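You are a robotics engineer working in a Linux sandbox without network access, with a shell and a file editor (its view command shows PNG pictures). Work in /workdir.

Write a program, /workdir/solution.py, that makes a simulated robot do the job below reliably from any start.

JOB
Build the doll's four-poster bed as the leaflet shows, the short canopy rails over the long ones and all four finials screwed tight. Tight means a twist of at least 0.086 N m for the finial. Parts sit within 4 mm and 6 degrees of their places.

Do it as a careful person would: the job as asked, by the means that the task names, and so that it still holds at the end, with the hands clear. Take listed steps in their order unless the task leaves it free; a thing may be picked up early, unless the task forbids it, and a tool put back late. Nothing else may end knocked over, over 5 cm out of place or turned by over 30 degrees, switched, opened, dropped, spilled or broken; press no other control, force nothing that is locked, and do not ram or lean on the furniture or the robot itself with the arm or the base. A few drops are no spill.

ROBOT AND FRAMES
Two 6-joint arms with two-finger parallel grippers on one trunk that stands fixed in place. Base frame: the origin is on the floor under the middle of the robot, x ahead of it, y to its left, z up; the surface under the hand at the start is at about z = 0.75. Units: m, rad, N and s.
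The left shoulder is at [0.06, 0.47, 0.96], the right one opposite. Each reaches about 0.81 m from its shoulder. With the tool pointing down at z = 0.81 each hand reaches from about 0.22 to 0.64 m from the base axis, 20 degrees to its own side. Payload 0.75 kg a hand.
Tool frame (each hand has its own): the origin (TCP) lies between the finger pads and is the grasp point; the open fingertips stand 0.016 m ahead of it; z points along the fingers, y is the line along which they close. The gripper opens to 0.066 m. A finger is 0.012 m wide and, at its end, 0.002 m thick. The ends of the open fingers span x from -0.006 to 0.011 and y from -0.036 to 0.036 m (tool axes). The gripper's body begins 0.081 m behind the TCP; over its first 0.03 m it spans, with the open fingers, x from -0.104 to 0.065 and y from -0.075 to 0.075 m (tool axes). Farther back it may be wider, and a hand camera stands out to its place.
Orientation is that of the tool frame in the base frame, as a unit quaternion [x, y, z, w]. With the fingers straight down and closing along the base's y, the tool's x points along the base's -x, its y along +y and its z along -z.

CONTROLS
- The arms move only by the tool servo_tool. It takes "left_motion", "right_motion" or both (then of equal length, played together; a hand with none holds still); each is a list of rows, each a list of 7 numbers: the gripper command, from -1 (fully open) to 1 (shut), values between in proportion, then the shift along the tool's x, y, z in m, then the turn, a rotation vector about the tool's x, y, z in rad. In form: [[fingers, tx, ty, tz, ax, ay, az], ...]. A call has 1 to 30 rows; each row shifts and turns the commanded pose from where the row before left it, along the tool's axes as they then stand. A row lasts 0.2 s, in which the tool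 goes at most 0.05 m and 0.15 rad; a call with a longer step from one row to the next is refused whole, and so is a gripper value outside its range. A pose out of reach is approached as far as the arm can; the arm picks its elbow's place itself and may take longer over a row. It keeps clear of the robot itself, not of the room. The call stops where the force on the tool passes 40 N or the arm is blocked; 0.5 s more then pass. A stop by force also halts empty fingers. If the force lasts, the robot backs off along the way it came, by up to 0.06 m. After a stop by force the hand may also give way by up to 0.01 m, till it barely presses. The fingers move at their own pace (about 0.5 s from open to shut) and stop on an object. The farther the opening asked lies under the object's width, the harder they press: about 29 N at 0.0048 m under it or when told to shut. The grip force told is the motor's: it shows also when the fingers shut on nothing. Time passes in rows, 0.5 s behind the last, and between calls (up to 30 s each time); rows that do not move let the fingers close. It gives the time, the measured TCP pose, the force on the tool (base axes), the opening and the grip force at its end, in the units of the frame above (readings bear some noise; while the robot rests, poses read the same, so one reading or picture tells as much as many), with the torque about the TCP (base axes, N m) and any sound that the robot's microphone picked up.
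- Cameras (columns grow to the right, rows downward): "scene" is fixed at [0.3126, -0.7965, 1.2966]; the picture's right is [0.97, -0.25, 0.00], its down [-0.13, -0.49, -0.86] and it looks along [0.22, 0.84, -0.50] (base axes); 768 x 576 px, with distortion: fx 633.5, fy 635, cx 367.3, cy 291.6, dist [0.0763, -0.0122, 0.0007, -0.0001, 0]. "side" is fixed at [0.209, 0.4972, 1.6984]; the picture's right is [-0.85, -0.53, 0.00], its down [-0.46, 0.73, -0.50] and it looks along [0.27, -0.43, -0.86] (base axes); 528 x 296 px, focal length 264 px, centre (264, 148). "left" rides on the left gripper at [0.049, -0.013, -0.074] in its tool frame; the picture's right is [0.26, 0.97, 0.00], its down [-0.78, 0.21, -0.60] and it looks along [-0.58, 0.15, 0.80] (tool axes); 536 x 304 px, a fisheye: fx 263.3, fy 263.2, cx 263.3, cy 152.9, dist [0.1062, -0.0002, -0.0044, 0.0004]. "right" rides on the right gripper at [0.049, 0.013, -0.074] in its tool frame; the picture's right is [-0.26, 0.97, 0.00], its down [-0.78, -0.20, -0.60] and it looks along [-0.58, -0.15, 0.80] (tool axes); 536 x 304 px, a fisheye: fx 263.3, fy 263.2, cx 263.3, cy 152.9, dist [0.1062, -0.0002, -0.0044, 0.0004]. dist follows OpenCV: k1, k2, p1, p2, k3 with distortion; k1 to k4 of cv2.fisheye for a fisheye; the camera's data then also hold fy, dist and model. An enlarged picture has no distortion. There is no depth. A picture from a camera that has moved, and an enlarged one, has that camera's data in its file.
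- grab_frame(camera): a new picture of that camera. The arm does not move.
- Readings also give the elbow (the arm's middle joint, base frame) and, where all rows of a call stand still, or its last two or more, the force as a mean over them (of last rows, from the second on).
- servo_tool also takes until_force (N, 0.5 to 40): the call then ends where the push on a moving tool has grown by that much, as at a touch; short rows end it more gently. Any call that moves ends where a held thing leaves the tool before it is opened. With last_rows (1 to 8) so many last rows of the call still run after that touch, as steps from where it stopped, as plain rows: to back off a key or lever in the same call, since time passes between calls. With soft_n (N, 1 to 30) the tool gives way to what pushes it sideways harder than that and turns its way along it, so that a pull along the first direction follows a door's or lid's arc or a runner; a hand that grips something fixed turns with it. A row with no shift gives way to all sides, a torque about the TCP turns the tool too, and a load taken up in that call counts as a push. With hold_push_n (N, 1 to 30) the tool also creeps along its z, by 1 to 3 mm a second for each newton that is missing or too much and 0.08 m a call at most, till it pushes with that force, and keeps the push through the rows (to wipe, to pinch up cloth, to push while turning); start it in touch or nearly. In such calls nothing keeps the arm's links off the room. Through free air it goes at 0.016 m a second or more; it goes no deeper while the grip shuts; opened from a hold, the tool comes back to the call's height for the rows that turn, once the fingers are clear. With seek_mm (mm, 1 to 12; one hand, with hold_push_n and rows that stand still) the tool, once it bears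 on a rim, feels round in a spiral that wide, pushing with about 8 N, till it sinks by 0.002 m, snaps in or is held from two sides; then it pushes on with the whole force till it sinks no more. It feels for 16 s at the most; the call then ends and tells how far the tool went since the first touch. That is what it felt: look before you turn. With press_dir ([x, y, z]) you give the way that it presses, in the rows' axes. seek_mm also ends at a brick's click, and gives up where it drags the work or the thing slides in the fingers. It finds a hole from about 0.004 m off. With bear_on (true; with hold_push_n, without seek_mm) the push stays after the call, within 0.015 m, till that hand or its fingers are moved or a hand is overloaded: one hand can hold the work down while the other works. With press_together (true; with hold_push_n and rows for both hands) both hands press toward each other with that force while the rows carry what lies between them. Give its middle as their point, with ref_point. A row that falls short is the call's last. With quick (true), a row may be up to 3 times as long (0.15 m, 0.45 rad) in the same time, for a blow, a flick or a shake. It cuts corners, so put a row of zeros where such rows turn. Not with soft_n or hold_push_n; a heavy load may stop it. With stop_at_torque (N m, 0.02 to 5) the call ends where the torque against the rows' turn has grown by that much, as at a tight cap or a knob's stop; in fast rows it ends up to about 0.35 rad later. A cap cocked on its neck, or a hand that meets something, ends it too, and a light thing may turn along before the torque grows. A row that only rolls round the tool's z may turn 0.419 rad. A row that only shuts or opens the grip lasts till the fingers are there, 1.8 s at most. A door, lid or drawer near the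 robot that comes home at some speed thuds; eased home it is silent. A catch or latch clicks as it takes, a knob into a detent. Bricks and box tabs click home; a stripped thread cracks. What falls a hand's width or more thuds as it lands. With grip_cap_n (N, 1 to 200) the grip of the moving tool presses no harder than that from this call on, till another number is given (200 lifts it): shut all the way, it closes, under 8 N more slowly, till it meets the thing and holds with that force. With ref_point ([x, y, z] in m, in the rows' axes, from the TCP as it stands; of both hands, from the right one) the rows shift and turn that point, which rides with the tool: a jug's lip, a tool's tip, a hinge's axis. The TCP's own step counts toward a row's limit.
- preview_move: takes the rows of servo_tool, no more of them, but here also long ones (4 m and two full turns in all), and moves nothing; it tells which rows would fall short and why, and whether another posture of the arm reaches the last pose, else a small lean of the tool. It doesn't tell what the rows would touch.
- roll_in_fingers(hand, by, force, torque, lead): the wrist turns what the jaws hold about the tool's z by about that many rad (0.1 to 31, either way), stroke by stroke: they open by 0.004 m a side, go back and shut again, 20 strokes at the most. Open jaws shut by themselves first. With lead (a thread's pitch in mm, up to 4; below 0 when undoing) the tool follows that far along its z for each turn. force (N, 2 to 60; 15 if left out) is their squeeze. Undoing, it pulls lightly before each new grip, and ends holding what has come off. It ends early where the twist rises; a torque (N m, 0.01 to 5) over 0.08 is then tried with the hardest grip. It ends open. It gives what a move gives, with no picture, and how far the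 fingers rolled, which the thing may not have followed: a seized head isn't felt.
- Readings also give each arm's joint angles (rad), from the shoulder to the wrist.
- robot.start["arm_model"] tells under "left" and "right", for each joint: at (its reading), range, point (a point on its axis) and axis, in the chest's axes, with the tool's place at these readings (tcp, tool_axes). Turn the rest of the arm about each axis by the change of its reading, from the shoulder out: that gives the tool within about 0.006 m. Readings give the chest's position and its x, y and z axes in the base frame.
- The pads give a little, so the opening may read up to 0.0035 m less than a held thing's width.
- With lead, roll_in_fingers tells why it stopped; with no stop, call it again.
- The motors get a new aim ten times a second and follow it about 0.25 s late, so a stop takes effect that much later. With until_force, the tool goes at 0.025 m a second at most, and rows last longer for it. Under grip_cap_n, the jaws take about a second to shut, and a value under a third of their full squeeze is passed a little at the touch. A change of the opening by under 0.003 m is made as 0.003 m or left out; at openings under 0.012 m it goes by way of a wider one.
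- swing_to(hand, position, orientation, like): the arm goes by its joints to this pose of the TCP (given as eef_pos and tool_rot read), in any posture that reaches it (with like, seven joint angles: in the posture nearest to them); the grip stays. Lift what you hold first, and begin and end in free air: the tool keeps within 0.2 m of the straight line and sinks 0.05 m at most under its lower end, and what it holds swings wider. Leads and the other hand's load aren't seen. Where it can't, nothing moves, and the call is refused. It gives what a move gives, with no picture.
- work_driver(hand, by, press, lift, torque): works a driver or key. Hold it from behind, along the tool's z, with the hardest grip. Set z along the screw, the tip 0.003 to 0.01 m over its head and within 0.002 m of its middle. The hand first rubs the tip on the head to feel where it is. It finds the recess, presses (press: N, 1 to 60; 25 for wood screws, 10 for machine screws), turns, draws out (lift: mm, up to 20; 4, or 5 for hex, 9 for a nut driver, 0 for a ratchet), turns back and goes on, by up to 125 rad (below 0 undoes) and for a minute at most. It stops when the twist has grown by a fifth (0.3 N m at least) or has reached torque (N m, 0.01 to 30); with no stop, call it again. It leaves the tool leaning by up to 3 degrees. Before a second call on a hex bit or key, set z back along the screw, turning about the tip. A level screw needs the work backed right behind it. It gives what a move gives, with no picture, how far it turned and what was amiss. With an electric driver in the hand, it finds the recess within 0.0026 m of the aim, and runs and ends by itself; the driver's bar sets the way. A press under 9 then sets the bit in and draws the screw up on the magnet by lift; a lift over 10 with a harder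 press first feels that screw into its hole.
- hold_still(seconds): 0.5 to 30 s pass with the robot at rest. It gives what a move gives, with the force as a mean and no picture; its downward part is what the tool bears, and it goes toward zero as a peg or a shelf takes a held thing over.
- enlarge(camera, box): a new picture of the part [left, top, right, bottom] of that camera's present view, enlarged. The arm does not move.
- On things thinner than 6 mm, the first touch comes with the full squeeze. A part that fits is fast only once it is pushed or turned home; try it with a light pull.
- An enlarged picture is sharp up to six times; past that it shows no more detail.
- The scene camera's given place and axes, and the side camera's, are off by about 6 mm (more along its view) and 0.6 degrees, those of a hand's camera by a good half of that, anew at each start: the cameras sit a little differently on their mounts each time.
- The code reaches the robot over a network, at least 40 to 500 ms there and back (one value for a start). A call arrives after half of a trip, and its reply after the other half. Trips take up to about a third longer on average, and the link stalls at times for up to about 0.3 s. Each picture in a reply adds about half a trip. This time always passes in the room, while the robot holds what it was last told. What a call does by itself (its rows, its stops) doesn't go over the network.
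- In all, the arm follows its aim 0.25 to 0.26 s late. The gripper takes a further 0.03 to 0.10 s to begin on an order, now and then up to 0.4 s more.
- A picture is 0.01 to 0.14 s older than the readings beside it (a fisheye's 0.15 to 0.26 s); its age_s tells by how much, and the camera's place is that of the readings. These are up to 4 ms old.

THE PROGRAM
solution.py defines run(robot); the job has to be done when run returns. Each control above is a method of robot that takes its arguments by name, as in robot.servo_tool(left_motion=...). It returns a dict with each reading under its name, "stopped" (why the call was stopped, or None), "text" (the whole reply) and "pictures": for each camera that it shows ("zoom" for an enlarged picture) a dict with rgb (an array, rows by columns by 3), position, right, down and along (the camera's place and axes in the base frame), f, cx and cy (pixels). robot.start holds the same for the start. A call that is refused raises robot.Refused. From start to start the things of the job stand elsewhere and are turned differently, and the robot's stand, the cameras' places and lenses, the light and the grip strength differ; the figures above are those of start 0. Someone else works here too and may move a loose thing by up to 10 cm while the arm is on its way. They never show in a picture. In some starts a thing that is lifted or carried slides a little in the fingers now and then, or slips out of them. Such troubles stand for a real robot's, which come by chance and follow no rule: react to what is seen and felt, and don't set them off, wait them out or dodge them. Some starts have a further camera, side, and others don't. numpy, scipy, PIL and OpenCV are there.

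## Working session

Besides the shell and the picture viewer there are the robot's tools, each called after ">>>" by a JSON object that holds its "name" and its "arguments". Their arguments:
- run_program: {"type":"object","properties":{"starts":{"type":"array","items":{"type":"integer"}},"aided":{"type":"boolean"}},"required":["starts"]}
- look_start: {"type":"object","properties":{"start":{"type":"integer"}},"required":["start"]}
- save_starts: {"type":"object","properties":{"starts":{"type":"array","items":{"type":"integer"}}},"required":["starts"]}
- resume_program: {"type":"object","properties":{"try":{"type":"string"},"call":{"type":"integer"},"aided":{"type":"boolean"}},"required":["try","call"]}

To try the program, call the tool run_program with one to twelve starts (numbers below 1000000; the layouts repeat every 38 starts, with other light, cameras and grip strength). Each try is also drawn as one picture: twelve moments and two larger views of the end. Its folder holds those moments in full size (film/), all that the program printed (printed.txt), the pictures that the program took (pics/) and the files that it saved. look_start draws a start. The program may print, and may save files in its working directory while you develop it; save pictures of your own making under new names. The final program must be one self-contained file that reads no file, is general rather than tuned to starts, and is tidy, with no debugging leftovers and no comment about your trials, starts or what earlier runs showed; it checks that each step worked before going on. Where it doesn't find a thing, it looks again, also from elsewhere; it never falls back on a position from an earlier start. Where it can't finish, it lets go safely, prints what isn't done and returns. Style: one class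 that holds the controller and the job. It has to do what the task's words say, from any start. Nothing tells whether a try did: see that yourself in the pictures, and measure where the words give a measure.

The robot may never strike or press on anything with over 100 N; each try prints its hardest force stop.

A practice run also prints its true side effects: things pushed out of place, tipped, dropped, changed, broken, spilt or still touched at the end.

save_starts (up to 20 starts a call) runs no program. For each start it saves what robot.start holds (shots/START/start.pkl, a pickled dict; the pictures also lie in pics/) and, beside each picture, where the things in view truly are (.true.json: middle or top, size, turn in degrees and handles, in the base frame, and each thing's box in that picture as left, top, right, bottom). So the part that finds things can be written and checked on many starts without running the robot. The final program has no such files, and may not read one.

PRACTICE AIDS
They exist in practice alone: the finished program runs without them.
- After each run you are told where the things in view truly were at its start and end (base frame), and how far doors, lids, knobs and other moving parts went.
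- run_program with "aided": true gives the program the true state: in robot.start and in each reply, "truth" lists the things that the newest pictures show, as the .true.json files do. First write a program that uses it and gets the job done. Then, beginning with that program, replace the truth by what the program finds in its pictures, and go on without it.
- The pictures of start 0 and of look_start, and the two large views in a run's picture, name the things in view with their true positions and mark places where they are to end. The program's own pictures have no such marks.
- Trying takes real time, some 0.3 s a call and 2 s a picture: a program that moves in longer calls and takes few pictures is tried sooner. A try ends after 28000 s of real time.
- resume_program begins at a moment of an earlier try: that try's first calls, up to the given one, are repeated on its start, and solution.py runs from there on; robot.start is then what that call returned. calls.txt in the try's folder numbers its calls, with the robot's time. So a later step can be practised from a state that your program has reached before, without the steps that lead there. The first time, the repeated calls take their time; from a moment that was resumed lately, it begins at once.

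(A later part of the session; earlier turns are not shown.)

```bash
cd /workdir && cat src/25_pictures.py src/30_belief.py src/40_seeing.py
```

```text
# ---------------------------------------------------------------- pictures

TONE_AXES = np.array([(1, -1, 0), (0, 0.6, -0.6), (0.1, 0.1, 0.1)], np.float32)
COLOURS = np.array([(205, 182, 152), (130, 80, 60), (240, 212, 155), (122, 132, 132), (160, 125, 50)])
TONES = np.log(COLOURS + 12) @ TONE_AXES.T
CREDIBLE = 0.5


def fisheye(lens, rays):
    """Pixels of a fisheye picture that rays (x/z, y/z) fall on."""
    radius = np.linalg.norm(rays, axis=1, keepdims=True) + 1e-9
    angle = np.arctan(radius)
    bent = angle * np.polyval([*lens['dist'][::-1], 1], angle ** 2)
    return rays / radius * bent * lens['f'] + (lens['cx'], lens['cy'])


def project(view, points):
    return points[..., :2] / np.maximum(points[..., 2:], MM) * view.f + view.centre


def sight_rays(view, pixels):
    return np.c_[(pixels - view.centre) / view.f, np.ones(len(pixels))]


def ball_depths(view, balls):
    """How far off the nearest ball (camera's axes) is, at every fourth pixel."""
    rows, columns = np.mgrid[1.5:view.size[1]:4, 1.5:view.size[0]:4]
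    rays = unit(sight_rays(view, np.c_[columns.ravel(), rows.ravel()])).astype(np.float32)
    reach = np.linalg.norm(balls[:, :3], axis=1)
    depth = np.full(len(rays), 9, np.float32)
    for k in np.argsort(-reach):
        if balls[k, 2] > balls[k, 3]:
            depth[rays @ balls[k, :3].astype(np.float32) > np.sqrt(reach[k] ** 2 - balls[k, 3] ** 2)] = reach[k]
    return cv2.erode(depth.reshape(rows.shape), np.ones((3, 3)))


def slopes(view, level):
    """The change of tone across and down a picture that is halved in size so many times."""
    if level not in view.slopes:
        tones = view.tones
        for _ in range(level):
            tones = cv2.pyrDown(tones)
        both = np.dstack([cv2.Sobel(tones, -1, 1, 0, scale=0.35), cv2.Sobel(tones, -1, 0, 1, scale=0.35)])
        fingers = (view.arm_depth < 0.11).astype(np.float32)
        both[cv2.resize(fingers, tones.shape[1::-1], interpolation=cv2.INTER_AREA) > 0.1] = 0
        both[[0, -1]] = both[:, [0, -1]] = 0
        view.slopes[level] = both
    return view.slopes[level]


def evidence(view, marks, pixels, level):
    """How well the picture bears out each of many placings (pixels) of a set of edge marks."""
    field = slopes(view, level)
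    height, width, _ = field.shape
    at = np.clip(np.rint(pixels / 2 ** level), 0, (width - 1, height - 1)).astype(np.int32)
    found = field.reshape(-1, 6).take((at[..., 1] * width + at[..., 0]).T, axis=0)
    expected = marks.contrast / ((marks.contrast ** 2).sum(1, keepdims=True) + 1e-9)
    across, along = (np.kron(way[:, :, None], np.eye(3)) for way in (marks.normal, marks.tangent))
    change = found @ np.dstack([across, along, across @ expected[:, :, None]]).astype(np.float32)
    energy = change[..., :6] ** 2 @ np.repeat(np.eye(2, dtype=np.float32), 3, 0)
    edged = (energy[..., 0] - energy[..., 1]) / (energy[..., 0] + energy[..., 1] + 0.003)
    return (0.5 * edged + np.clip(change[..., 6], -0.4, 0.7)).mean(0)


def coarse_step(view, marks, doubt, random):
    """The likeliest shift and turn of a thing within its doubt, by a search that narrows step by step."""
    root = np.linalg.cholesky(doubt + 1e-14 * np.eye(6))
    _, reach, ways = np.linalg.svd((marks.flow @ root).reshape(-1, 6) / np.sqrt(len(marks.flow)), full_matrices=False)
    root, best, scale = root @ ways.T, np.zeros((1, 6)), 1.4 * reach[0]
    flow = (marks.flow @ root).reshape(-1, 6)
    while scale > 0.7:
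        sizes = np.minimum(1.4 if len(best) == 1 else 0.7, scale / reach) * (reach > 0.2 * scale)
        count = 800 if len(best) == 1 else 360
        tries = np.r_[best, np.resize(best, (count, 6)) + random.standard_normal((count, 6)) * sizes]
        level = int(np.clip(np.log2(scale / 1.1), 0, 4))
        score = evidence(view, marks, marks.pixel + (tries @ flow.T).reshape(len(tries), -1, 2), level)
        best = tries[np.argsort(0.004 * (tries ** 2).sum(1) - score)[:8]]
        scale *= 0.4 if count == 800 else 0.7
    return root @ best[0]


def edge_peaks(view, marks, span=7):
    """Offsets along each mark's normal and the strength of the edges that lie there."""
    offsets = np.arange(-span - 2, span + 3)
    line = marks.pixel[:, None] + marks.normal[:, None] * offsets[:, None]
    colours = np.mean([cv2.remap(view.image, (line + side * marks.tangent[:, None]).astype(np.float32), None,
                                 cv2.INTER_LINEAR, borderMode=cv2.BORDER_REPLICATE) for side in (-2, 0, 2)], 0)
    change = np.linalg.norm(colours[:, 2:] - colours[:, :-2], axis=2)
    before, here, after = change[:, :-2], change[:, 1:-1], change[:, 2:]
    between = np.clip(0.5 * (before - after) / np.minimum(before - 2 * here + after, -1e-6), -1, 1)
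    return offsets[2:-2] + between, here * ((here >= before) & (here > after) & (here > 5))


def fine_step(view, marks, doubt, start, slack):
    """Fits marks, which lie at a first step from a thing's believed pose, to the nearest edges."""
    offsets, strength = edge_peaks(view, marks)
    each = np.arange(len(offsets))
    rates = np.c_[np.einsum('ij,ijk->ik', marks.normal, marks.flow), marks.outward * marks.scale]
    tolerance = np.hypot(0.7, 0.3 * MM * marks.scale)
    _, line, counts = np.unique(marks.line, return_inverse=True, return_counts=True)
    trust = 1 / (0.4 ** 2 + counts[line] * (0.15 ** 2 + (0.12 * MM * marks.scale) ** 2))
    prior = np.linalg.inv(block_diag(doubt + 1e-14 * np.eye(6), (0.25 * MM) ** 2))
    step = start = np.r_[start, 0]
    for width in np.geomspace(slack, 1, 8):
        expected = rates @ (step - start)
        near = np.exp(-0.5 * ((offsets - expected[:, None]) / (width * tolerance[:, None])) ** 2)
        chosen = (np.sqrt(strength) * near).argmax(1)
        miss = np.where(strength[each, chosen] > 0, (offsets[each, chosen] - expected) / tolerance, 99)
        weight = trust * np.minimum(1, strength[each, chosen] / 20) / (1 + (miss / (0.9 * width)) ** 2) ** 2
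        information = (rates.T * weight) @ rates
        pull = (rates.T * weight) @ (offsets[each, chosen] + rates @ start)
        step = np.linalg.solve(information + prior, pull)
    swell = information[:6, 6] / (information[6, 6] + prior[6, 6])
    matched = (np.abs(miss) < 1) * np.sqrt(strength[each, chosen] / np.maximum(strength.max(1), 12))
    return Record(step=step[:6], information=information[:6, :6] - np.outer(swell, information[6, :6]),
                  pull=pull[:6] - swell * pull[6], surprise=np.sqrt(step @ prior @ step), marks=marks, matched=matched,
                  quality=np.average(matched, weights=0.4 + marks.contrast.any(1)))


def subset(marks, chosen):
    return Record(**{name: values[chosen] for name, values in vars(marks).items()})


def thinned(marks, count):
    return subset(marks, np.unique(np.linspace(0, len(marks.pixel) - 1, count).astype(int)))


class BedBuilder:
    """Controls both arms and builds the bed.

    All poses hang in one tree (arms, cameras, trays, parts) and share one covariance, so that each
    picture corrects the arms' own errors as well as the places of the things that it shows.
    """

    def __init__(self, robot):
        self.robot = robot
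        self.random = np.random.default_rng(0)
        self.nodes, self.things, self.covariance = [], [], np.zeros((0, 0))
        self.arms = [self.add_arm('left', 1), self.add_arm('right', -1)]
        self.keep_outs = [self.add_node(None, pose(), 0, kind=ROBOT_STAND)]
        self.floor = TABLE + 0.22
        self.frame, self.trays = None, []
        self.read(robot.start)

    # ------------------------------------------------------------ what is believed

    def add_node(self, parent, place, doubt, **more):
        """A pose in its parent's axes; doubts are given in mm and mrad."""
        number = len(self.nodes)
        node = Record(number=number, parent=parent, place=place, screws=np.eye(6),
                      states=slice(6 * number, 6 * number + 6), **more)
        self.covariance = block_diag(self.covariance, np.diag((np.ones(6) * doubt / 1000) ** 2))
        self.nodes.append(node)
        return node

    def add_arm(self, name, side):
        shoulder = SHOULDER * (1, side, 1)
        base = self.add_node(None, shift(*shoulder), (6, 6, 1.5, 7, 7, 1))
        joints = self.add_node(base, pose(), (18, 10, 8, 50, 30, 35))
        tool = self.add_node(joints, pose(), 0)
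        camera = self.add_node(tool, CAMERA_MOUNTS[name], (3.5, 3, 5, 5, 5, 4))
        lens = {key: self.robot.start['pictures'][name][key] for key in ('f', 'cx', 'cy', 'dist')}
        lens['size'] = self.robot.start['pictures'][name]['rgb'].shape[1::-1]
        return Record(name=name, side=side, shoulder=shoulder, signs=np.array([-side, 1, 1, -side, 1, -side]),
                      base=base, joints=joints, tool=tool, camera=camera, lens=lens,
                      offsets=np.zeros(6), q=np.zeros(6), aim=None, opening=WIDEST, grip=WIDEST, load=None)

    def add_thing(self, sort, parent, place, doubt):
        self.things.append(self.add_node(parent, place, doubt, kind=sort))
        return self.things[-1]

    def other(self, arm):
        return self.arms[arm is self.arms[0]]

    def where(self, node):
        return pose() if node is None else self.where(node.parent) @ node.place

    def family(self, thing):
        return [thing] + [other for other in self.things if other.parent is thing]

    def sensitivity(self, node):
        """How a node's pose in the base frame changes with all the states."""
        if node is None:
            return np.zeros((6, len(self.covariance)))
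        rates = self.sensitivity(node.parent)
        rates[:, node.states] = adjoint(self.where(node)) @ node.screws
        return rates

    def relation(self, node, reference):
        """How a node's pose against another changes with all the states, in the node's own axes."""
        return adjoint(inv(self.where(node))) @ (self.sensitivity(node) - self.sensitivity(reference))

    def attach(self, node, parent):
        change = np.eye(len(self.covariance))
        change[node.states] = self.relation(node, parent)
        self.covariance = change @ self.covariance @ change.T
        node.place, node.parent = inv(self.where(parent)) @ self.where(node), parent

    def reframe(self, node, change):
        """Describes a symmetrical thing by other axes."""
        carry = adjoint(inv(change))
        self.covariance[node.states] = carry @ self.covariance[node.states]
        self.covariance[:, node.states] = self.covariance[:, node.states] @ carry.T
        node.place = node.place @ change

    def looseness(self, node, doubt, about=None):
        """The covariance of a node that may have moved about a pose (else about its middle, in base axes)."""
        if about is None:
            about = shift(*apply(self.where(node), node.kind.model.middle))
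        root = adjoint(inv(self.where(node)) @ about) * np.divide(doubt, 1000)
        return root @ root.T

    def loosen(self, node, doubt, about=None):
        self.covariance[node.states, node.states] += self.looseness(node, doubt, about)

    def reset(self, node, parent, place, doubt):
        node.parent, node.place = parent, place
        self.covariance[node.states] = self.covariance[:, node.states] = 0
        self.covariance[node.states, node.states] = np.diag((np.ones(6) * doubt / 1000) ** 2)

    def learn(self, rates, information, pull):
        """Takes in a measurement of one relation, given in information form."""
        shared = self.covariance @ rates.T
        gain = shared @ np.linalg.inv(np.eye(6) + information @ rates @ shared)
        change = gain @ pull
        self.covariance -= gain @ information @ shared.T
        self.covariance = (self.covariance + self.covariance.T) / 2 + np.diag((0.06 * change) ** 2)
        for node in self.nodes:
            node.place = node.place @ nudge(change[node.states])
        for arm in self.arms:
            arm.offsets = arm.offsets + change[arm.joints.states]
            self.pose_joints(arm)

    def assume(self, node, reference, place, doubt, about=pose()):
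        """Takes in that a node has a place against another, to within a doubt about a pose on the node."""
        information = np.diag((1000 / np.array(doubt)) ** 2)
        miss = twist(inv(self.where(node) @ about) @ self.where(reference) @ place @ about)
        self.learn(adjoint(inv(about)) @ self.relation(node, reference), information, information @ miss)

    @staticmethod
    def pose_joints(arm):
        arm.joints.place, arm.joints.screws = links(arm.q + arm.offsets)[-1], screws(arm.q + arm.offsets)

    def read(self, reply):
        """Takes in the readings of a reply; the tool's pose refines the coarser joint angles."""
        for arm in self.arms:
            q = np.delete(reply[f'{arm.name}_joint angles'], 2) * arm.signs
            tool = pose(Rotation.from_quat(reply[f'{arm.name}_tool_rot']).as_matrix(),
                        reply[f'{arm.name}_eef_pos'] - arm.shoulder)
            rates, miss = screws(q) / READING_NOISE[:, None], twist(inv(links(q)[-1]) @ tool) / READING_NOISE
            q += np.linalg.solve(rates.T @ rates + np.eye(6) / 0.0006 ** 2, rates.T @ miss)
            fresh = min(1, np.abs(q - arm.q).max() / 0.1)
            if fresh > 0.02:
                kept = np.sqrt(1 - fresh)
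                self.covariance[arm.tool.states] *= kept
                self.covariance[:, arm.tool.states] *= kept
                self.covariance[arm.tool.states, arm.tool.states] += fresh * np.diag(np.repeat([0.2e-3, 1.3e-3], 3) ** 2)
                arm.tool.place = nudge(kept * twist(arm.tool.place))
            arm.q, arm.opening = q, reply[f'{arm.name}_opening']
            if arm.aim is None:
                arm.aim = q
            self.pose_joints(arm)
        return reply

    # ------------------------------------------------------------ seeing

    def photograph(self, arm, points):
        """An enlarged picture from a hand's camera that takes in some points."""
        local = apply(inv(self.where(arm.camera)), points)
        rays = np.clip(local[:, :2] / np.maximum(local[:, 2:], 0.02), (-1.1, -1.3), (1.1, 0.8))
        middle = np.clip((rays.min(0) + rays.max(0)) / 2, (-0.7, -0.58), (0.7, 0.58))
        half = max(1.15 * np.abs(rays - middle).max(), 0.06 / max(np.median(local[:, 2]), 0.06), 0.18)
        ends = np.clip(fisheye(arm.lens, middle + [(-half, 0), (half, 0)]), 3, np.subtract(arm.lens['size'], 3))
        box = [int(v) for v in np.r_[ends.min(0) - 2, ends.max(0) + 3]]
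        return self.develop(arm, self.robot.enlarge(camera=arm.name, box=box)['pictures']['zoom'])

    def develop(self, arm, picture):
        axes = Rotation.from_matrix(np.transpose([picture[key] for key in ('right', 'down', 'along')])).as_matrix()
        mount = inv(links(arm.q)[-1]) @ pose(axes, picture['position'] - arm.shoulder)
        image = cv2.GaussianBlur(picture['rgb'].astype(np.float32), (0, 0), 0.7)
        view = Record(arm=arm, lens=inv(CAMERA_MOUNTS[arm.name]) @ mount, f=picture['f'], image=image,
                      centre=np.array([picture['cx'], picture['cy']]) - 0.5, size=np.array(image.shape[1::-1]),
                      tones=cv2.transform(np.log(image + 12), TONE_AXES), slopes={})
        balls = np.vstack([self.balls(each, each.q, each.opening) for each in self.arms])
        view.arm_depth = ball_depths(view, moved(inv(self.eye(view)), balls))
        return view

    def eye(self, view):
        return self.where(view.arm.camera) @ view.lens

    def cast(self, origin, rays, things):
        """How far along each ray a thing is first hit, its material and its number."""
        depth, material, owner = np.full(len(rays), np.inf), np.zeros(len(rays), int), np.full(len(rays), -1)
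        for thing in things:
            back = inv(self.where(thing))
            hit, stuff = trace(thing.kind.model, apply(back, origin), rays @ back[:3, :3].T)
            nearer = hit < depth
            depth[nearer], material[nearer], owner[nearer] = hit[nearer], stuff[nearer], thing.number
        return depth, material, owner

    def marks(self, view, group, spacing, alone=False):
        """Where the edges of some things should show, and how they flow as the first of them moves."""
        eye, root, found = self.eye(view), self.where(group[0]), []
        for thing in group:
            T = inv(eye) @ self.where(thing)
            points, tangents, lines = outline(thing.kind.model, inv(T)[:3, 3])
            found.append((apply(T, points), tangents @ T[:3, :3].T, lines + 1000 * thing.number))
        point, tangent, line = map(np.concatenate, zip(*found))
        pixel = project(view, point)
        marks = Record(point=point, pixel=pixel, line=line, tangent=unit(project(view, point + 1e-4 * tangent) - pixel))
        keep = np.zeros(len(line), bool)
        cell = np.clip(pixel // spacing, -400, 400).astype(int)
        keep[np.unique(line * 10 ** 6 + cell @ (1000, 1), return_index=True)[1]] = True
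        if not alone:
            at = np.clip(pixel, 0, view.size - 4).astype(int) // 4
            keep &= (point[:, 2] > 0.02) & ((pixel > 4) & (pixel < view.size - 5)).all(1)
            keep &= view.arm_depth[at[:, 1], at[:, 0]] > np.linalg.norm(point, axis=1)
        marks = subset(marks, keep)
        marks.normal, depth = marks.tangent[:, ::-1] * (-1, 1), marks.point[:, 2]
        marks.scale = view.f / depth
        aside = marks.normal * (1.5 + 0.4 * MM * marks.scale)[:, None]
        rays = sight_rays(view, np.r_[marks.pixel, marks.pixel - aside, marks.pixel + aside]) @ eye[:3, :3].T
        hit, material, owner = (a.reshape(3, -1) for a in self.cast(eye[:3, 3], rays, group if alone else self.things))
        own = owner == marks.line // 1000
        marks.contrast, marks.outward = TONES[material[2]] - TONES[material[1]], own[1] * 1.0 - own[2]
        T = inv(eye) @ root
        shifts = np.dstack([np.tile(np.eye(2), (len(depth), 1, 1)), -marks.point[:, :2] / depth[:, None]])
        shifts = shifts * marks.scale[:, None, None] @ T[:3, :3]
        marks.flow = np.dstack([shifts, np.cross(apply(inv(T), marks.point)[:, None], shifts)])
        return subset(marks, (hit[0] > depth - 2 * MM) & (own | (hit > depth - 4 * MM)).all(0))

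    def match(self, view, thing, doubt, whole=False):
        """Fits a thing's shape to a picture, within a doubt; nothing is believed yet."""
        home, fit = thing.place, None
        marks = self.marks(view, self.family(thing), 9)
        if len(marks.pixel) >= 8:
            step = coarse_step(view, thinned(marks, 160), doubt, self.random)
            if np.abs(marks.flow @ step).mean() > 8:
                thing.place = home @ nudge(step)
                marks = self.marks(view, self.family(thing), 9)
                if len(marks.pixel) >= 8:
                    step = twist(nudge(step) @ nudge(coarse_step(view, thinned(marks, 160), doubt / 9, self.random)))
            for slack in (2.5, 1.5):
                thing.place = home @ nudge(step)
                marks = self.marks(view, self.family(thing) if whole else [thing], 5)
                fit = fine_step(view, marks, doubt, step, slack) if len(marks.pixel) >= 12 else None
                step = fit.step if fit else step
        thing.place = home
        return fit

    def observe(self, view, thing, stray=None):
        """Corrects the beliefs by how a thing shows in a picture; stray is how far it may have got, if it fits badly.

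        Gives how well it fits, from 0 to 1, or None where it is out of sight.
        """
        rates = self.relation(thing, view.arm.camera)
        doubt, extra = rates @ self.covariance @ rates.T, 0
        fit = self.match(view, thing, doubt)
        if fit and stray is not None and (fit.quality < 0.7 or fit.surprise > 3.5):
            wider = self.match(view, thing, doubt + stray)
            if wider and wider.quality > fit.quality + (0.08 if fit.surprise < 4.5 else -0.02):
                fit, extra = wider, stray
        if fit and fit.quality > CREDIBLE:
            self.covariance[thing.states, thing.states] += extra
            self.learn(rates, fit.information, fit.pull)
        return fit and fit.quality

    def corners(self, thing):
        return apply(self.where(thing), list(itertools.product(*thing.kind.model.bounds.T)))

    def ground(self, points, things):
        """The height of the table, or of the things on it, under some points."""
        above = np.r_[points[:, :2].mean(0), TABLE + 20]
        depth = self.cast(above, np.c_[points[:, :2], np.full(len(points), TABLE)] - above, things)[0]
        return TABLE + 20 * (1 - np.minimum(depth, 1))

    def candidates(self, view, thing, middle, extent, count):
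        """The poses at rest, within an area of the table, where a picture looks most like a thing."""
        sort, group, eye, home = thing.kind, self.family(thing), self.eye(view), (thing.parent, thing.place)
        radius = np.linalg.norm(np.ptp(sort.model.bounds, axis=0)) / 2
        scale = view.f / np.linalg.norm(eye[:3, 3] - (*middle, TABLE))
        level = int(np.clip(np.round(np.log2(scale * np.clip(radius / 30, 2.5 * MM, 6 * MM))), 0, 4))
        pitch = 1.4 * 2 ** level / scale
        spots = np.mgrid[-extent[0]:extent[0]:pitch, -extent[1]:extent[1]:pitch].reshape(2, -1).T + middle
        supports = [other for other in self.things if other not in group and len(sort.grips) and not self.holder(other)]
        spots = np.c_[spots, self.ground(spots, supports)]
        seen = project(view, apply(inv(eye), spots))
        spots, found = spots[((seen > 0) & (seen < view.size)).all(1)], []
        if not len(spots):
            return []
        centre = spots.mean(0)
        moves = ((spots - centre) @ eye[:3, :3]).astype(np.float32)
        for rest in sort.rests:
            full = 2 * np.pi / (len(sort.alike) if rest[2, 2] > 0.99 else 1)
            for yaw in np.arange(0, full, min(0.5, 2.5 * pitch / radius)):
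                thing.parent, thing.place = None, shift(*centre) @ turn(EZ, yaw) @ rest
                marks = thinned(self.marks(view, group, 4, alone=True), int(np.clip(radius / MM, 30, 90)))
                score = evidence(view, marks, project(view, marks.point.astype(np.float32) + moves[:, None]), level)
                for _ in range(count):
                    k = score.argmax()
                    found.append((score[k], shift(*spots[k]) @ turn(EZ, yaw) @ rest))
                    score[np.linalg.norm(spots - spots[k], axis=1) < 0.018] = -1
        thing.parent, thing.place = home
        best = []
        for _, place in sorted(found, key=lambda entry: -entry[0]):
            at = apply(place, sort.model.middle)
            if len(best) < count and all(np.linalg.norm(at - apply(T, sort.model.middle)) > 0.015 for T in best):
                best.append(place)
        return best

    def holder(self, thing):
        return next((arm for arm in self.arms if arm.load is thing), None)

    def viewpoints(self, arm, target, distances, rises, clear=0.025):
        """Joint angles, in free air, from which the hand's camera sees a point over its fingertips."""
        count = 2500
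        aims = (shift(*target) @ turn(EZ, self.random.uniform(-np.pi, np.pi, count))
                @ turn(EY, np.pi / 2 + np.radians(self.random.uniform(*rises, count)))
                @ turn(EZ, self.random.uniform(-np.pi, np.pi, count)))
        aims[:, :3, 3] -= aims[:, :3, 2] * self.random.uniform(*distances, (count, 1))
        q = self.reach(arm, aims @ turn(EX, -0.42) @ inv(arm.camera.place))
        chosen = np.flatnonzero(self.within_range(q) & (q[:, 4] > 0.35))[:250]
        chosen = chosen[self.clearance(arm, q[chosen], WIDEST) > clear]
        return q[chosen], aims[chosen, :3, 3]
```

```bash
cd /workdir && cat src/50_moving.py src/60_survey.py src/70_planning.py src/75_handling.py src/80_job.py src/90_run.py
```

```text
    # ------------------------------------------------------------ moving

    def reach(self, arm, tools):
        """The joint readings at which the tool truly has some poses."""
        return joint_angles(inv(self.where(arm.base)) @ tools @ inv(arm.tool.place)) - arm.offsets

    @staticmethod
    def within_range(q):
        folded = q[..., 2] + 0.5 * q[..., 4] * np.cos(q[..., 3]) > 3.05
        return ((q > JOINT_RANGE[0]) & (q < JOINT_RANGE[1])).all(-1) & ~folded

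    def tool_at(self, arm, q):
        return self.where(arm.base) @ links(q + arm.offsets)[-1] @ arm.tool.place

    def balls(self, arm, q, opening):
        """Balls that fill an arm and its hand at some joint angles."""
        base, poses = self.where(arm.base), links(q + arm.offsets)
        return np.concatenate([moved(base @ poses[-1], hand_balls(arm.side, opening))]
                              + [moved(base @ poses[k], balls) for k, balls in ARM_BALLS.items()], -2)

    def room(self, balls, skip=()):
        """The least gap between each set of balls and the table with all that is on it."""
        points, radii = balls.reshape(-1, 4)[:, :3], 1.1 * balls.reshape(-1, 4)[:, 3]
        gaps, reach = np.minimum(points[:, 2] - self.floor - radii, 0.03), radii + 0.03
        low, high = (points.T - reach).copy(), (points.T + reach).copy()
        for thing in self.things + self.keep_outs:
            if thing not in skip:
                corners = self.corners(thing)
                near = np.flatnonzero(((low < corners.max(0)[:, None]) & (high > corners.min(0)[:, None])).all(0))
                away = distance(thing.kind.model, apply(inv(self.where(thing)), points[near]), reach[near])
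                gaps[near] = np.minimum(gaps[near], away - radii[near])
        return gaps.reshape(balls.shape[:-1]).min(-1)

    def clearance(self, arm, q, opening):
        """The least gap round an arm and its load, the other arm included, at many joint angles."""
        other, balls = self.other(arm), self.balls(arm, q, opening)
        if arm.load:
            balls = np.concatenate([balls, moved(self.tool_at(arm, q) @ arm.load.place, arm.load.kind.model.balls)], -2)
        return np.minimum(self.room(balls, [arm.load]), gap_between(balls, self.balls(other, other.q, other.opening)))

    def drive(self, arm, path, grip=None, push=(0, 0, 0), free=True, rest=1, **options):
        """Takes the joints through a path, a row each, with the command leading them by their friction.

        A push (N, base axes) is added to the command by way of the joints' stiffness.
        """
        arm.grip = arm.grip if grip is None else grip
        lead, anchor, aims = np.clip(arm.aim - arm.q, *dead_band(arm.q)), arm.q, [arm.aim]
        for q, force in zip(path, np.broadcast_to(push, (len(path), 3))):
            moves = np.abs(q - anchor) > (0.0004, 0.0008, 0.0008, 0.002, 0.002, 0.002)
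            lead = np.where(moves, np.where(q < anchor, *dead_band(q)), lead)
            anchor = np.where(moves, q, anchor)
            aim = anchor + lead + force @ links(q)[-1][:3, :3] @ screws(q)[:3] / JOINT_STIFFNESS
            step = screws(q) @ (aim - aims[-1])
            pieces = int(max(np.linalg.norm(step[:3]) / 0.046, np.linalg.norm(step[3:]) / 0.138)) + 1
            aims.extend(np.linspace(aims[-1], aim, pieces + 1)[1:])
        tools = links(np.array(aims + aims[-1:] * rest))[-1]
        rows = [[float(1 - 2 * arm.grip / WIDEST), *twist(step).tolist()] for step in inv(tools[:-1]) @ tools[1:]]
        for first in range(0, len(rows), 30):
            reply = self.read(self.robot.servo_tool(**{f'{arm.name}_motion': rows[first:first + 30]}, **options))
            if reply['stopped'] or 'out of reach' in reply['text']:
                arm.aim = arm.q
                raise RuntimeError(f'the {arm.name} arm fell short: {reply["stopped"] or "out of reach"}')
        arm.aim = aims[-1] + (0.7 * (arm.q - anchor) if free else 0)
        return reply

    def glide(self, arm, tool, pace=0.012, **options):
        """Moves the tool straight to a pose."""
        start = self.where(arm.tool)
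        step = twist(inv(start) @ tool)
        count = int(max(np.linalg.norm(step[:3]), 0.2 * np.linalg.norm(step[3:])) / pace) + 1
        tools = np.array([start @ nudge(step * part) for part in np.linspace(0, 1, count + 1)[1:]])
        return self.drive(arm, self.reach(arm, tools), **options)

    @staticmethod
    def between(stops, pace):
        """Joint angles along straight legs through some stops."""
        path = [stops[0]]
        for a, b in zip(stops, stops[1:]):
            steps = np.array([screws(q) @ (b - a) for q in np.linspace(a, b, 4)])
            length = max(np.linalg.norm(steps[:, :3], axis=1).max(), 0.33 * np.linalg.norm(steps[:, 3:], axis=1).max(),
                         0.15 * np.abs(b - a).max())
            path.extend(np.linspace(a, b, int(length / pace) + 2)[1:])

    def route(self, arm, goal, opening):
        """Stops on a clear way to some joint angles, or None."""
        ends = np.array([arm.q, goal])
        end_gaps, tools = self.clearance(arm, ends, opening), self.tool_at(arm, ends)

        def is_clear(stops, pace):
            path = self.between(stops, pace)
            gone = np.arange(len(path)) * pace
            wanted = np.minimum(0.022, np.minimum(end_gaps[0] + 0.15 * gone, end_gaps[1] + 0.15 * gone[::-1]) - 0.003)
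            return (self.clearance(arm, path, opening) > wanted).all()

        def raised(k, size):
            back = unit((arm.shoulder - tools[k, :3, 3]) * (1, 1, 0))
            move = self.random.uniform(0, 1, 3) @ [EZ, 0.7 * back, -0.5 * tools[k, :3, 2]] + self.random.normal(0, 0.2, 3)
            return np.clip(self.reach(arm, shift(*move * size) @ tools[k]), *JOINT_RANGE)

        for attempt in range(150):
            size = min(0.08 + 0.006 * attempt, 0.35)
            vias = [raised(k, size) for k in (0, 1) if attempt and self.random.random() < 0.75]
            if attempt > 30 and len(vias) == 2:
                middle = np.mean(vias, 0) + self.random.normal((0, -0.3, 0, 0, 0, 0), (0.2, 0.3, 0.3, 0.5, 0.5, 0.5))
                vias.insert(1, np.clip(middle, *JOINT_RANGE))
            if is_clear([arm.q, *vias, goal], 0.06) and is_clear([arm.q, *vias, goal], 0.012):
                return [arm.q, *vias, goal]
        return None

    def travel(self, arm, goal, grip=None):
        """Takes an arm through free air to some joint angles; the other arm makes way if it must."""
        opening, other = max(arm.opening, grip or 0), self.other(arm)
        blocked = gap_between(self.balls(arm, goal, opening), self.balls(other, other.q, other.opening)) < 0.02
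        stops = None if blocked and not other.load else self.route(arm, goal, opening)
        if stops is None:
            way_out = self.route(other, self.resting(other), other.opening)
            if way_out:
                self.follow(other, way_out)
            stops = self.route(arm, goal, opening)
        if stops is None:
            raise RuntimeError(f'the {arm.name} arm finds no clear way')
        self.follow(arm, stops, grip)

    def follow(self, arm, stops, grip=None):
        path = self.between(stops, 0.01)
        slow = np.flatnonzero(self.clearance(arm, path, arm.opening) < 0.028)
        rows = np.unique(np.r_[np.arange(0, len(path), 4), slow - slow % 2, len(path) - 2, len(path) - 1])
        self.drive(arm, path[rows[1:]], grip)

    @staticmethod
    def resting(arm):
        return np.array([-0.2 * arm.side, -0.5, 1.6, 0, 1.3, 0])

    # ------------------------------------------------------------ finding the kit

    def look_from(self, arm, points, distances, rises, unlike=()):
        """Takes a hand where it sees some points well, and gives its picture."""
        q, eyes = self.viewpoints(arm, (points.min(0) + points.max(0)) / 2, distances, rises)
        if not len(q):
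            return None
        other = self.other(arm)
        in_the_way = self.balls(other, other.q, other.opening)
        sights = np.pad(np.linspace(eyes, points.mean(0), 12, axis=1), ((0, 0), (0, 0), (0, 1)))
        cost = 0.15 * np.abs(q - arm.q).max(1) - 10 * np.minimum(gap_between(sights, in_the_way), 0.1)
        if len(unlike):
            cost -= np.linalg.norm((q[:, None] - unlike) * (2, 1, 1, 1, 1, 0.6), axis=2).min(1)
        self.travel(arm, q[cost.argmin()], WIDEST)
        return self.photograph(arm, points)

    def find(self, arm, thing, middle, extent):
        """Looks for a thing in an area of the table, from several sides if need be."""
        area = np.array([(*(middle + np.multiply(extent, (x, y))), TABLE) for x in (-1, 1) for y in (-1, 1)])
        margin = 0.3 * np.ptp(thing.kind.model.bounds, axis=0).max()
        area[:, :2] += np.sign(area[:, :2] - middle) * margin
        tried = []
        for _ in range(4):
            view = self.look_from(arm, area, (0.36, 0.48), (50, 72), tried)
            tried.append(arm.q)
            fits = []
            for place in self.candidates(view, thing, middle, extent, 3) if view else ():
                self.put(thing, place)
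                rates = self.relation(thing, arm.camera)
                fit = self.match(view, thing, self.narrowed(view, thing, rates @ self.covariance @ rates.T), True)
                if fit and fit.quality > 0.45:
                    fits.append((fit.quality, place, fit))
            if fits:
                _, place, fit = max(fits, key=lambda entry: entry[0])
                self.put(thing, place)
                self.learn(self.relation(thing, arm.camera), fit.information, fit.pull)
                self.loosen(thing, (1, 1, 0, 0, 0, 5))
                return True
        return False

    def put(self, thing, place):
        """Believes a thing to rest at about a place."""
        self.reset(thing, None, place, 0)
        self.loosen(thing, (60, 60, 5, 60, 60, 150) if len(thing.kind.grips) else (60, 60, 0.1, 0.3, 0.3, 150))

    def narrowed(self, view, thing, doubt):
        """The doubt about a thing that is known to show within some pixels of where it is believed to."""
        flow = self.marks(view, self.family(thing), 12, alone=True).flow.reshape(-1, 6)
        return np.linalg.inv(np.linalg.inv(doubt) + flow.T @ flow / len(flow) / 6 ** 2)

    def survey(self):
        """Finds the frame and the trays, and gauges each arm's errors on them."""
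        left, right = self.arms
        for arm in self.arms:
            self.travel(arm, self.resting(arm))
        self.frame = self.add_thing(FRAME, None, pose(), 0)
        if not any(self.find(arm, self.frame, np.array([0.52, 0]), (0.15, 0.22)) for arm in self.arms):
            raise RuntimeError('the bed frame is not to be seen')
        if self.frame.place[0, 1] < 0:
            self.reframe(self.frame, turn(EZ, np.pi))
        for arm in self.arms:
            self.gauge(arm, [self.frame], 4)
            self.travel(arm, self.resting(arm))
        middle = self.where(self.frame)[:2, 3]
        self.keep_outs.append(self.add_node(None, shift(*middle, TABLE) @ turn(EZ, -np.pi / 2), 0, kind=LEAFLET))
        trays = self.trays
        for sort, arm, beside in zip(TRAYS, (left, left, right), ((-0.18, 0), (-0.05, 0.3), (-0.05, -0.3))):
            trays.append(self.add_thing(sort, None, pose(), 0))
            for part, place in sort.contents:
                self.add_thing(part, trays[-1], place, (1, 1, 0.5, 10, 10, 10))
            if not self.find(arm, trays[-1], middle + beside, (0.14, 0.14)):
                raise RuntimeError(f'the {sort.name} is not to be seen')
        self.floor = TABLE
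        for arm, tray in zip(self.arms, trays[1:]):
            self.gauge(arm, [tray], 3)
            self.gauge(arm, [self.frame, trays[0]], 3)
            self.travel(arm, self.resting(arm))

    def gauge(self, arm, things, count):
        """Looks at some things from very different postures."""
        postures = [arm.q]
        for _ in range(count):
            points = np.vstack([self.corners(member) for thing in things for member in self.family(thing)])
            view = self.look_from(arm, points, (0.26, 0.42), (35, 80), postures)
            postures.append(arm.q)
            for thing in self.things if view else ():
                self.observe(view, thing)

    # ------------------------------------------------------------ choosing grips

    def awkwardness(self, q):
        """The cost of a posture: stretched, with a straight wrist or near a joint's end."""
        cost = (4 * np.maximum(0, 0.7 - q[..., 2]) + 4 * np.maximum(0, 0.5 - q[..., 4])
                + 8 * np.maximum(0, q - JOINT_RANGE[1] + 0.15).sum(-1) + 8 * np.maximum(0, JOINT_RANGE[0] + 0.15 - q).sum(-1)
                + 0.06 * (q[..., 3] ** 2 + q[..., 5] ** 2))
        return np.where(self.within_range(q), cost, np.inf)

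    def grip_costs(self, arm, part, tools, widths, margin=0.001):
        """What it costs to take a part up, or set it down, with each of many poses of the tool."""
        q = self.reach(arm, np.array([tools, tools @ BACK, shift(0, 0, part.kind.entry + HOVER) @ tools]))
        cost = self.awkwardness(q).max(0) + np.where(np.ptp(q, axis=0).max(-1) < 0.8, 0, np.inf)
        cost[tools[..., 2, 3] - 0.1 * tools[..., 2, 2] < TABLE + 0.04] = np.inf
        usable = np.isfinite(cost)
        if usable.any():
            _, first, same = np.unique(q[0][usable].round(3), axis=0, return_index=True, return_inverse=True)
            opening = np.broadcast_to(widths, cost.shape)[usable][first] + PLAY
            gap = self.room(self.balls(arm, q[:2, usable][:, first], opening), [part]).min(0)[same.ravel()]
            cost[usable] += np.where(gap > margin, np.maximum(0, 0.006 - gap) / 0.002, np.inf)
        return cost

    def meeting(self, part, giver, given, taken):
        """The cheapest way to hand a part over in the air: its cost, both grips' numbers and the part's pose."""
        taker = self.other(giver)
        costs = given.costs[:, None] + taken.costs
        costs[np.linalg.norm(given.grips[:, None, :3, 3] - taken.grips[:, :3, 3], axis=2) < 0.024] = np.inf
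        pairs = []
        for a, b in zip(*np.unravel_index(np.argsort(costs, None)[:min(np.isfinite(costs).sum(), 6000)], costs.shape)):
            gap = gap_between(moved(given.grips[a], hand_balls(giver.side, given.widths[a] + PLAY)),
                              moved(taken.grips[b], hand_balls(taker.side, taken.widths[b] + 2 * PLAY)))
            if gap > 0.006:
                pairs.append((a, b, costs[a, b] + max(0, 0.014 - gap) / 0.005))
                if len(pairs) == 60:
                    break
        if not pairs:
            return None
        a, b, costs = map(np.array, zip(*pairs))
        places = np.tile(pose(), (700, 1, 1))
        places[:, :3, :3] = Rotation.random(len(places), self.random).as_matrix()
        places[:, :3, 3] = self.random.uniform((0.3, -0.08, 0.95), (0.52, 0.08, 1.18), (len(places), 3))
        places = places @ shift(*-part.kind.model.middle)
        sides = ((giver, places[:, None] @ given.grips[a]), (taker, places[:, None] @ taken.grips[b]))
        costs = costs + sum(self.awkwardness(self.reach(arm, tools)) for arm, tools in sides)
        for i, k in zip(*np.unravel_index(np.argsort(costs, None)[:min(np.isfinite(costs).sum(), 200)], costs.shape)):
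            q = np.array([self.reach(arm, tools[i, k] @ np.array([pose(), BACK, BACK @ BACK])) for arm, tools in sides])
            first, second = self.balls(giver, q[0], 0.03), self.balls(taker, q[1], 0.03)
            everything = np.r_[np.vstack(first), np.vstack(second), moved(places[i], part.kind.model.balls)]
            if (self.within_range(q).all() and np.ptp(q, axis=1).max() < 0.8 and self.room(everything, [part]) > 0.028
                    and min(gap_between(first[1:], second[0]).min(), gap_between(second[1:], first[0]).min()) > 0.01):
                return Record(cost=costs[i, k] + 3, given=a[k], taken=b[k], place=places[i], taker=taker)
        return None

    def relay(self, part, giver, given, wanted):
        """The cheapest way to set a part down on a tray, from where a hand can take it with a wanted grip."""
        sort, count = part.kind, 400
        spots = np.vstack([apply(self.where(tray), self.random.uniform(*tray.kind.model.bounds, (120, 3)))
                           for tray in self.trays])
        patch = (spots[:, None] + 0.011 * np.mgrid[-2:3, -2:3, 0:1].reshape(3, -1).T).reshape(-1, 3)
        heights = self.ground(patch, [thing for thing in self.things if thing is not part]).reshape(len(spots), -1)
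        spots[:, 2] = heights.max(1)
        spots = spots[(np.ptp(heights, axis=1) < MM) & (spots[:, 2] > TABLE + 4 * MM)]
        places = (turn(EZ, self.random.uniform(0, 2 * np.pi, count)) @ self.random.choice(sort.rests, count))
        places[:, :3, 3] += self.random.choice(spots, count)
        onward = np.full(count, np.inf)
        for arm, taken in zip(self.arms, wanted):
            k = np.flatnonzero(np.isfinite(taken.costs))
            i, k = np.nonzero((np.abs(taken.grips[k, 1, 1]) > 0.99) & np.ones((count, 1), bool)), k
            i, k = i[0], k[i[1]]
            np.minimum.at(onward, i, taken.costs[k] + self.grip_costs(arm, part, places[i] @ taken.grips[k],
                                                                      taken.widths[k], 0.0015))
        places, onward = places[np.argsort(onward)[:60]], np.sort(onward)[:60]
        a = np.argsort(given.costs)[:8]
        places = places[:, None] @ sort.alike
        tools = places[:, :, None] @ given.grips[a]
        level = np.abs(tools[..., 2, 1]) < 0.15
        costs = np.full(level.shape, np.inf)
        costs[level] = self.grip_costs(giver, part, tools[level], given.widths[0], 0)
        costs += onward[:, None, None] + given.costs[a]
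        i, j, k = np.unravel_index(costs.argmin(), costs.shape)
        return Record(cost=costs[i, j, k] + 5, given=a[k], place=places[i, j], taker=None)

    def wanted_grips(self, part, seats):
        """For each arm, what it costs to put a part into one of some seats with each grip."""
        sort, tools = part.kind, (self.where(self.frame) @ seats)[:, None] @ part.kind.grips
        return [Record(grips=sort.grips, widths=sort.widths,
                       costs=sort.costs + self.grip_costs(arm, part, tools, sort.widths, 0.002).min(0))
                for arm in self.arms]

    def plan(self, part, wanted):
        """The cheapest way to get a part into a wanted grip: which arm takes it how, and how it is passed on."""
        sort, holder, plans = part.kind, self.holder(part), []
        for arm, own, others in zip(self.arms, wanted, wanted[::-1]):
            if holder is arm:
                given = Record(grips=inv(part.place)[None], widths=np.array([arm.opening + 2 * MM]), costs=np.zeros(1))
            elif holder is None:
                costs = self.grip_costs(arm, part, self.where(part) @ sort.grips, sort.widths)
                given = Record(grips=sort.grips, widths=sort.widths, costs=costs + 0.4 * sort.costs)
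                plans.append(Record(cost=(costs + own.costs).min(), given=(costs + own.costs).argmin(), arm=arm))
            else:
                continue
            if given.costs.min() + min(own.costs.min(), others.costs.min()) + 3 < min([p.cost for p in plans] + [np.inf]):
                way = self.relay(part, arm, given, wanted) if sort is FINIAL else self.meeting(part, arm, given, others)
                plans += [Record(arm=arm, **vars(way))] if way else []
        return min(plans, key=lambda plan: plan.cost, default=Record(cost=np.inf))

    # ------------------------------------------------------------ handling parts

    def inspect(self, arm, point, things, radius=0.05):
        """Takes a picture round a point and fits some things in it; gives how well each one fits."""
        view = self.photograph(arm, point + radius * np.r_[np.eye(3), -np.eye(3)])
        return [self.observe(view, thing, self.looseness(thing, (5, 5, 5, 90, 90, 90) if len(thing.kind.grips)
                                                         else (6, 6, 0, 0, 0, 40))) for thing in things]

    def set_fingers(self, arm, opening):
        self.drive(arm, [], opening, free=False, rest=2)

    def clasp(self, arm, part, width):
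        """Shuts the fingers on a part, which comes to lie squarely between them."""
        self.set_fingers(arm, 0)
        if not -0.005 < arm.opening - width < 0.004:
            self.set_fingers(arm, width + PLAY)
            self.glide(arm, self.where(arm.tool) @ BACK)
            raise RuntimeError(f'the fingers did not get hold of the {part.kind.name}')

    def take_over(self, arm, part, grip):
        self.attach(part, arm.tool)
        arm.load = part
        self.loosen(part, (1, 1, 1, 30, 30, 30), self.where(arm.tool))
        self.assume(part, arm.tool, inv(grip), (99, 0.4, 99, 25, 999, 25), grip)

    def let_go(self, arm, parent):
        part, arm.load = arm.load, None
        self.attach(part, parent)
        self.set_fingers(arm, arm.opening + PLAY + 2 * MM)
        self.glide(arm, self.where(arm.tool) @ BACK)
        self.loosen(part, (1, 1, 1, 15, 15, 15))

    def close_in(self, arm, part, grip, width):
        """Brings the open fingers round a part from just behind it."""
        self.glide(arm, self.where(part) @ grip @ shift(0, 0, -0.03), grip=width + PLAY, rest=0)
        for _ in range(3):
            self.glide(arm, self.where(part) @ grip, pace=0.008)
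            if np.linalg.norm((inv(self.where(arm.tool)) @ self.where(part) @ grip)[:3, 3]) < 1.5 * MM:
                break
        self.clasp(arm, part, width)

    def pick(self, arm, part, number):
        grip, width, expected = part.kind.grips[number], part.kind.widths[number], self.where(part)
        start = self.reach(arm, expected @ grip @ BACK)
        self.travel(arm, start, WIDEST if self.clearance(arm, start, WIDEST) > 0.006 else width + PLAY)
        self.loosen(part, (1, 1, 0.3, 3, 3, 10))
        quality, = self.inspect(arm, (expected @ grip)[:3, 3], [part])
        if quality is not None and quality < CREDIBLE:
            raise RuntimeError(f'the {part.kind.name} is not where it was')
        self.close_in(arm, part, grip, width)
        self.take_over(arm, part, grip)
        self.glide(arm, shift(0, 0, part.kind.entry + HOVER + 0.008) @ self.where(arm.tool), pace=0.006)
        self.inspect(arm, self.where(arm.tool)[:3, 3], [part])

    def hand_over(self, giver, taker, part, number, place):
        grip, width = part.kind.grips[number], part.kind.widths[number]
        self.travel(giver, self.reach(giver, place @ inv(part.place)))
        start = self.reach(taker, self.where(part) @ grip @ BACK)
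        self.travel(taker, start, WIDEST if self.clearance(taker, start, WIDEST) > 0.008 else width + 2 * PLAY)
        self.inspect(taker, (self.where(part) @ grip)[:3, 3], [part])
        self.close_in(taker, part, grip, width)
        self.let_go(giver, None)
        self.take_over(taker, part, grip)
        for arm in (giver, taker):
            self.inspect(arm, apply(self.where(part), part.kind.model.middle), [part], 0.07)
        self.glide(giver, self.where(giver.tool) @ BACK, pace=0.025, rest=0)

    def set_down(self, arm, part, place):
        self.travel(arm, self.reach(arm, shift(0, 0, HOVER + 0.005) @ place @ inv(part.place)))
        self.glide(arm, shift(0, 0, -MM) @ place @ inv(part.place), pace=0.004, free=False)
        self.let_go(arm, None)

    def fetch(self, parts, seats):
        """Gets one of some parts into a hand so that it can go into a seat; gives the arm and that seat."""
        wanted = self.wanted_grips(parts[0], seats)
        for _ in range(6):
            arm = next(filter(None, map(self.holder, parts)), None)
            if arm:
                parts = [arm.load]
                tools = self.where(self.frame) @ seats @ inv(arm.load.place)
                costs = self.grip_costs(arm, arm.load, tools, arm.opening, -MM)
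                if np.isfinite(costs.min()):
                    return arm, seats[costs.argmin()]
            plan, part = min(((self.plan(part, wanted), part) for part in parts), key=lambda entry: entry[0].cost)
            if not np.isfinite(plan.cost):
                break
            if arm is None:
                self.pick(plan.arm, part, plan.given)
            elif plan.taker:
                self.hand_over(arm, plan.taker, part, plan.taken, plan.place)
            else:
                self.set_down(arm, part, plan.place)
        raise RuntimeError(f'no grip brings the {parts[0].kind.name} to its place')

    def watch(self, arm, points, doubt):
        """Takes a hand where its camera best clears up a doubt (3 by 3) about the level position of some points."""
        q, eyes = self.viewpoints(arm, points.mean(0), (0.16, 0.4), (12, 65))
        other = self.other(arm)
        in_the_way, cost = self.balls(other, other.q, other.opening), 0.03 * np.abs(q - arm.q).max(1)
        for point in points:
            sight, away = unit(eyes - point), np.linalg.norm(eyes - point, axis=1)
            hidden = gap_between(np.pad(np.linspace(point, eyes, 25, axis=1), ((0, 0), (0, 0), (0, 1)))[:, 3:], in_the_way) < 0.008
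            hidden |= self.cast(point, eyes - point, [t for t in self.things + self.keep_outs if t is not other.load])[0] < 1
            gained = (np.eye(3) - sight[:, :, None] * sight[:, None]) / (0.6 * MM * away[:, None, None]) ** 2
            left = np.linalg.inv(np.linalg.inv(doubt) + gained)
            cost += np.sqrt(left[:, 0, 0] + left[:, 1, 1]) / MM + hidden
        self.travel(arm, q[cost.argmin()], WIDEST)

    def offset(self, part, seat):
        """Where a part's ends are against their seat, in the frame's axes."""
        return apply(inv(self.where(self.frame)) @ self.where(part), part.kind.ends) - apply(seat, part.kind.ends)

    def doubt_of_ends(self, part):
        rates = self.relation(part, self.frame)
        rates = [self.where(part)[:3, :3] @ adjoint(shift(*-end))[:3] @ rates for end in part.kind.ends]
        return np.mean([r @ self.covariance @ r.T for r in rates], 0)

    def sight(self, arms, part):
        """Looks at a part's ends and at the bed round them."""
        for arm, end in itertools.product(arms, part.kind.ends):
            point = apply(self.where(part), end)
            x, y, z = apply(inv(self.where(arm.camera)), point)
            if abs(x) < z and -1.2 * z < y < 0.6 * z:
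                self.inspect(arm, point, [self.frame, part])

    def insert(self, arm, seat):
        part, helper = arm.load, self.other(arm)
        entry = part.kind.entry

        def tool(height):
            return self.where(self.frame) @ shift(0, 0, height) @ seat @ inv(part.place)

        self.travel(arm, self.reach(arm, tool(entry + HOVER)))
        self.loosen(self.frame, (0.5, 0.5, 0, 0, 0, 3))
        self.sight([arm], part)
        self.watch(helper, apply(self.where(self.frame) @ shift(0, 0, entry + 0.006) @ seat, part.kind.ends), self.doubt_of_ends(part))
        self.sight([helper], part)
        for _ in range(4):
            self.glide(arm, tool(entry + 0.005), pace=0.004)
            self.sight([helper, arm], part)
            self.say('above', self.offset(part, seat) * 1e3, np.sqrt(np.diag(self.doubt_of_ends(part))) * 1e4)
            self.glide(arm, tool(entry - 0.005), pace=0.002, free=False)
            self.say('down', self.offset(part, seat) * 1e3)
            if self.offset(part, seat)[:, 2].max() < entry - 0.002:
                break
            self.sight([helper], part)
            self.say('stuck', self.offset(part, seat) * 1e3)
            self.glide(arm, tool(entry + 0.012), pace=0.004)
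        self.glide(arm, tool(-0.003), pace=0.003, free=False)
        self.say('home', self.offset(part, seat) * 1e3)
        self.sight([helper], part)
        self.say('seen', self.offset(part, seat) * 1e3)
        self.let_go(arm, self.frame)
        self.sight([helper, arm], part)
        self.say('left', self.offset(part, seat) * 1e3, rotvec(inv(seat) @ part.place) * 1e3)

    # ------------------------------------------------------------ the job

    def install(self, sort, seat):
        parts = [thing for thing in self.things if thing.kind is sort and thing.parent is not self.frame]
        self.insert(*self.fetch(parts, seat @ sort.alike))

    def build(self):
        self.survey()
        for sort, seat in STEPS:
            self.install(sort, seat)


def run(robot):
    BedBuilder(robot).build()
```

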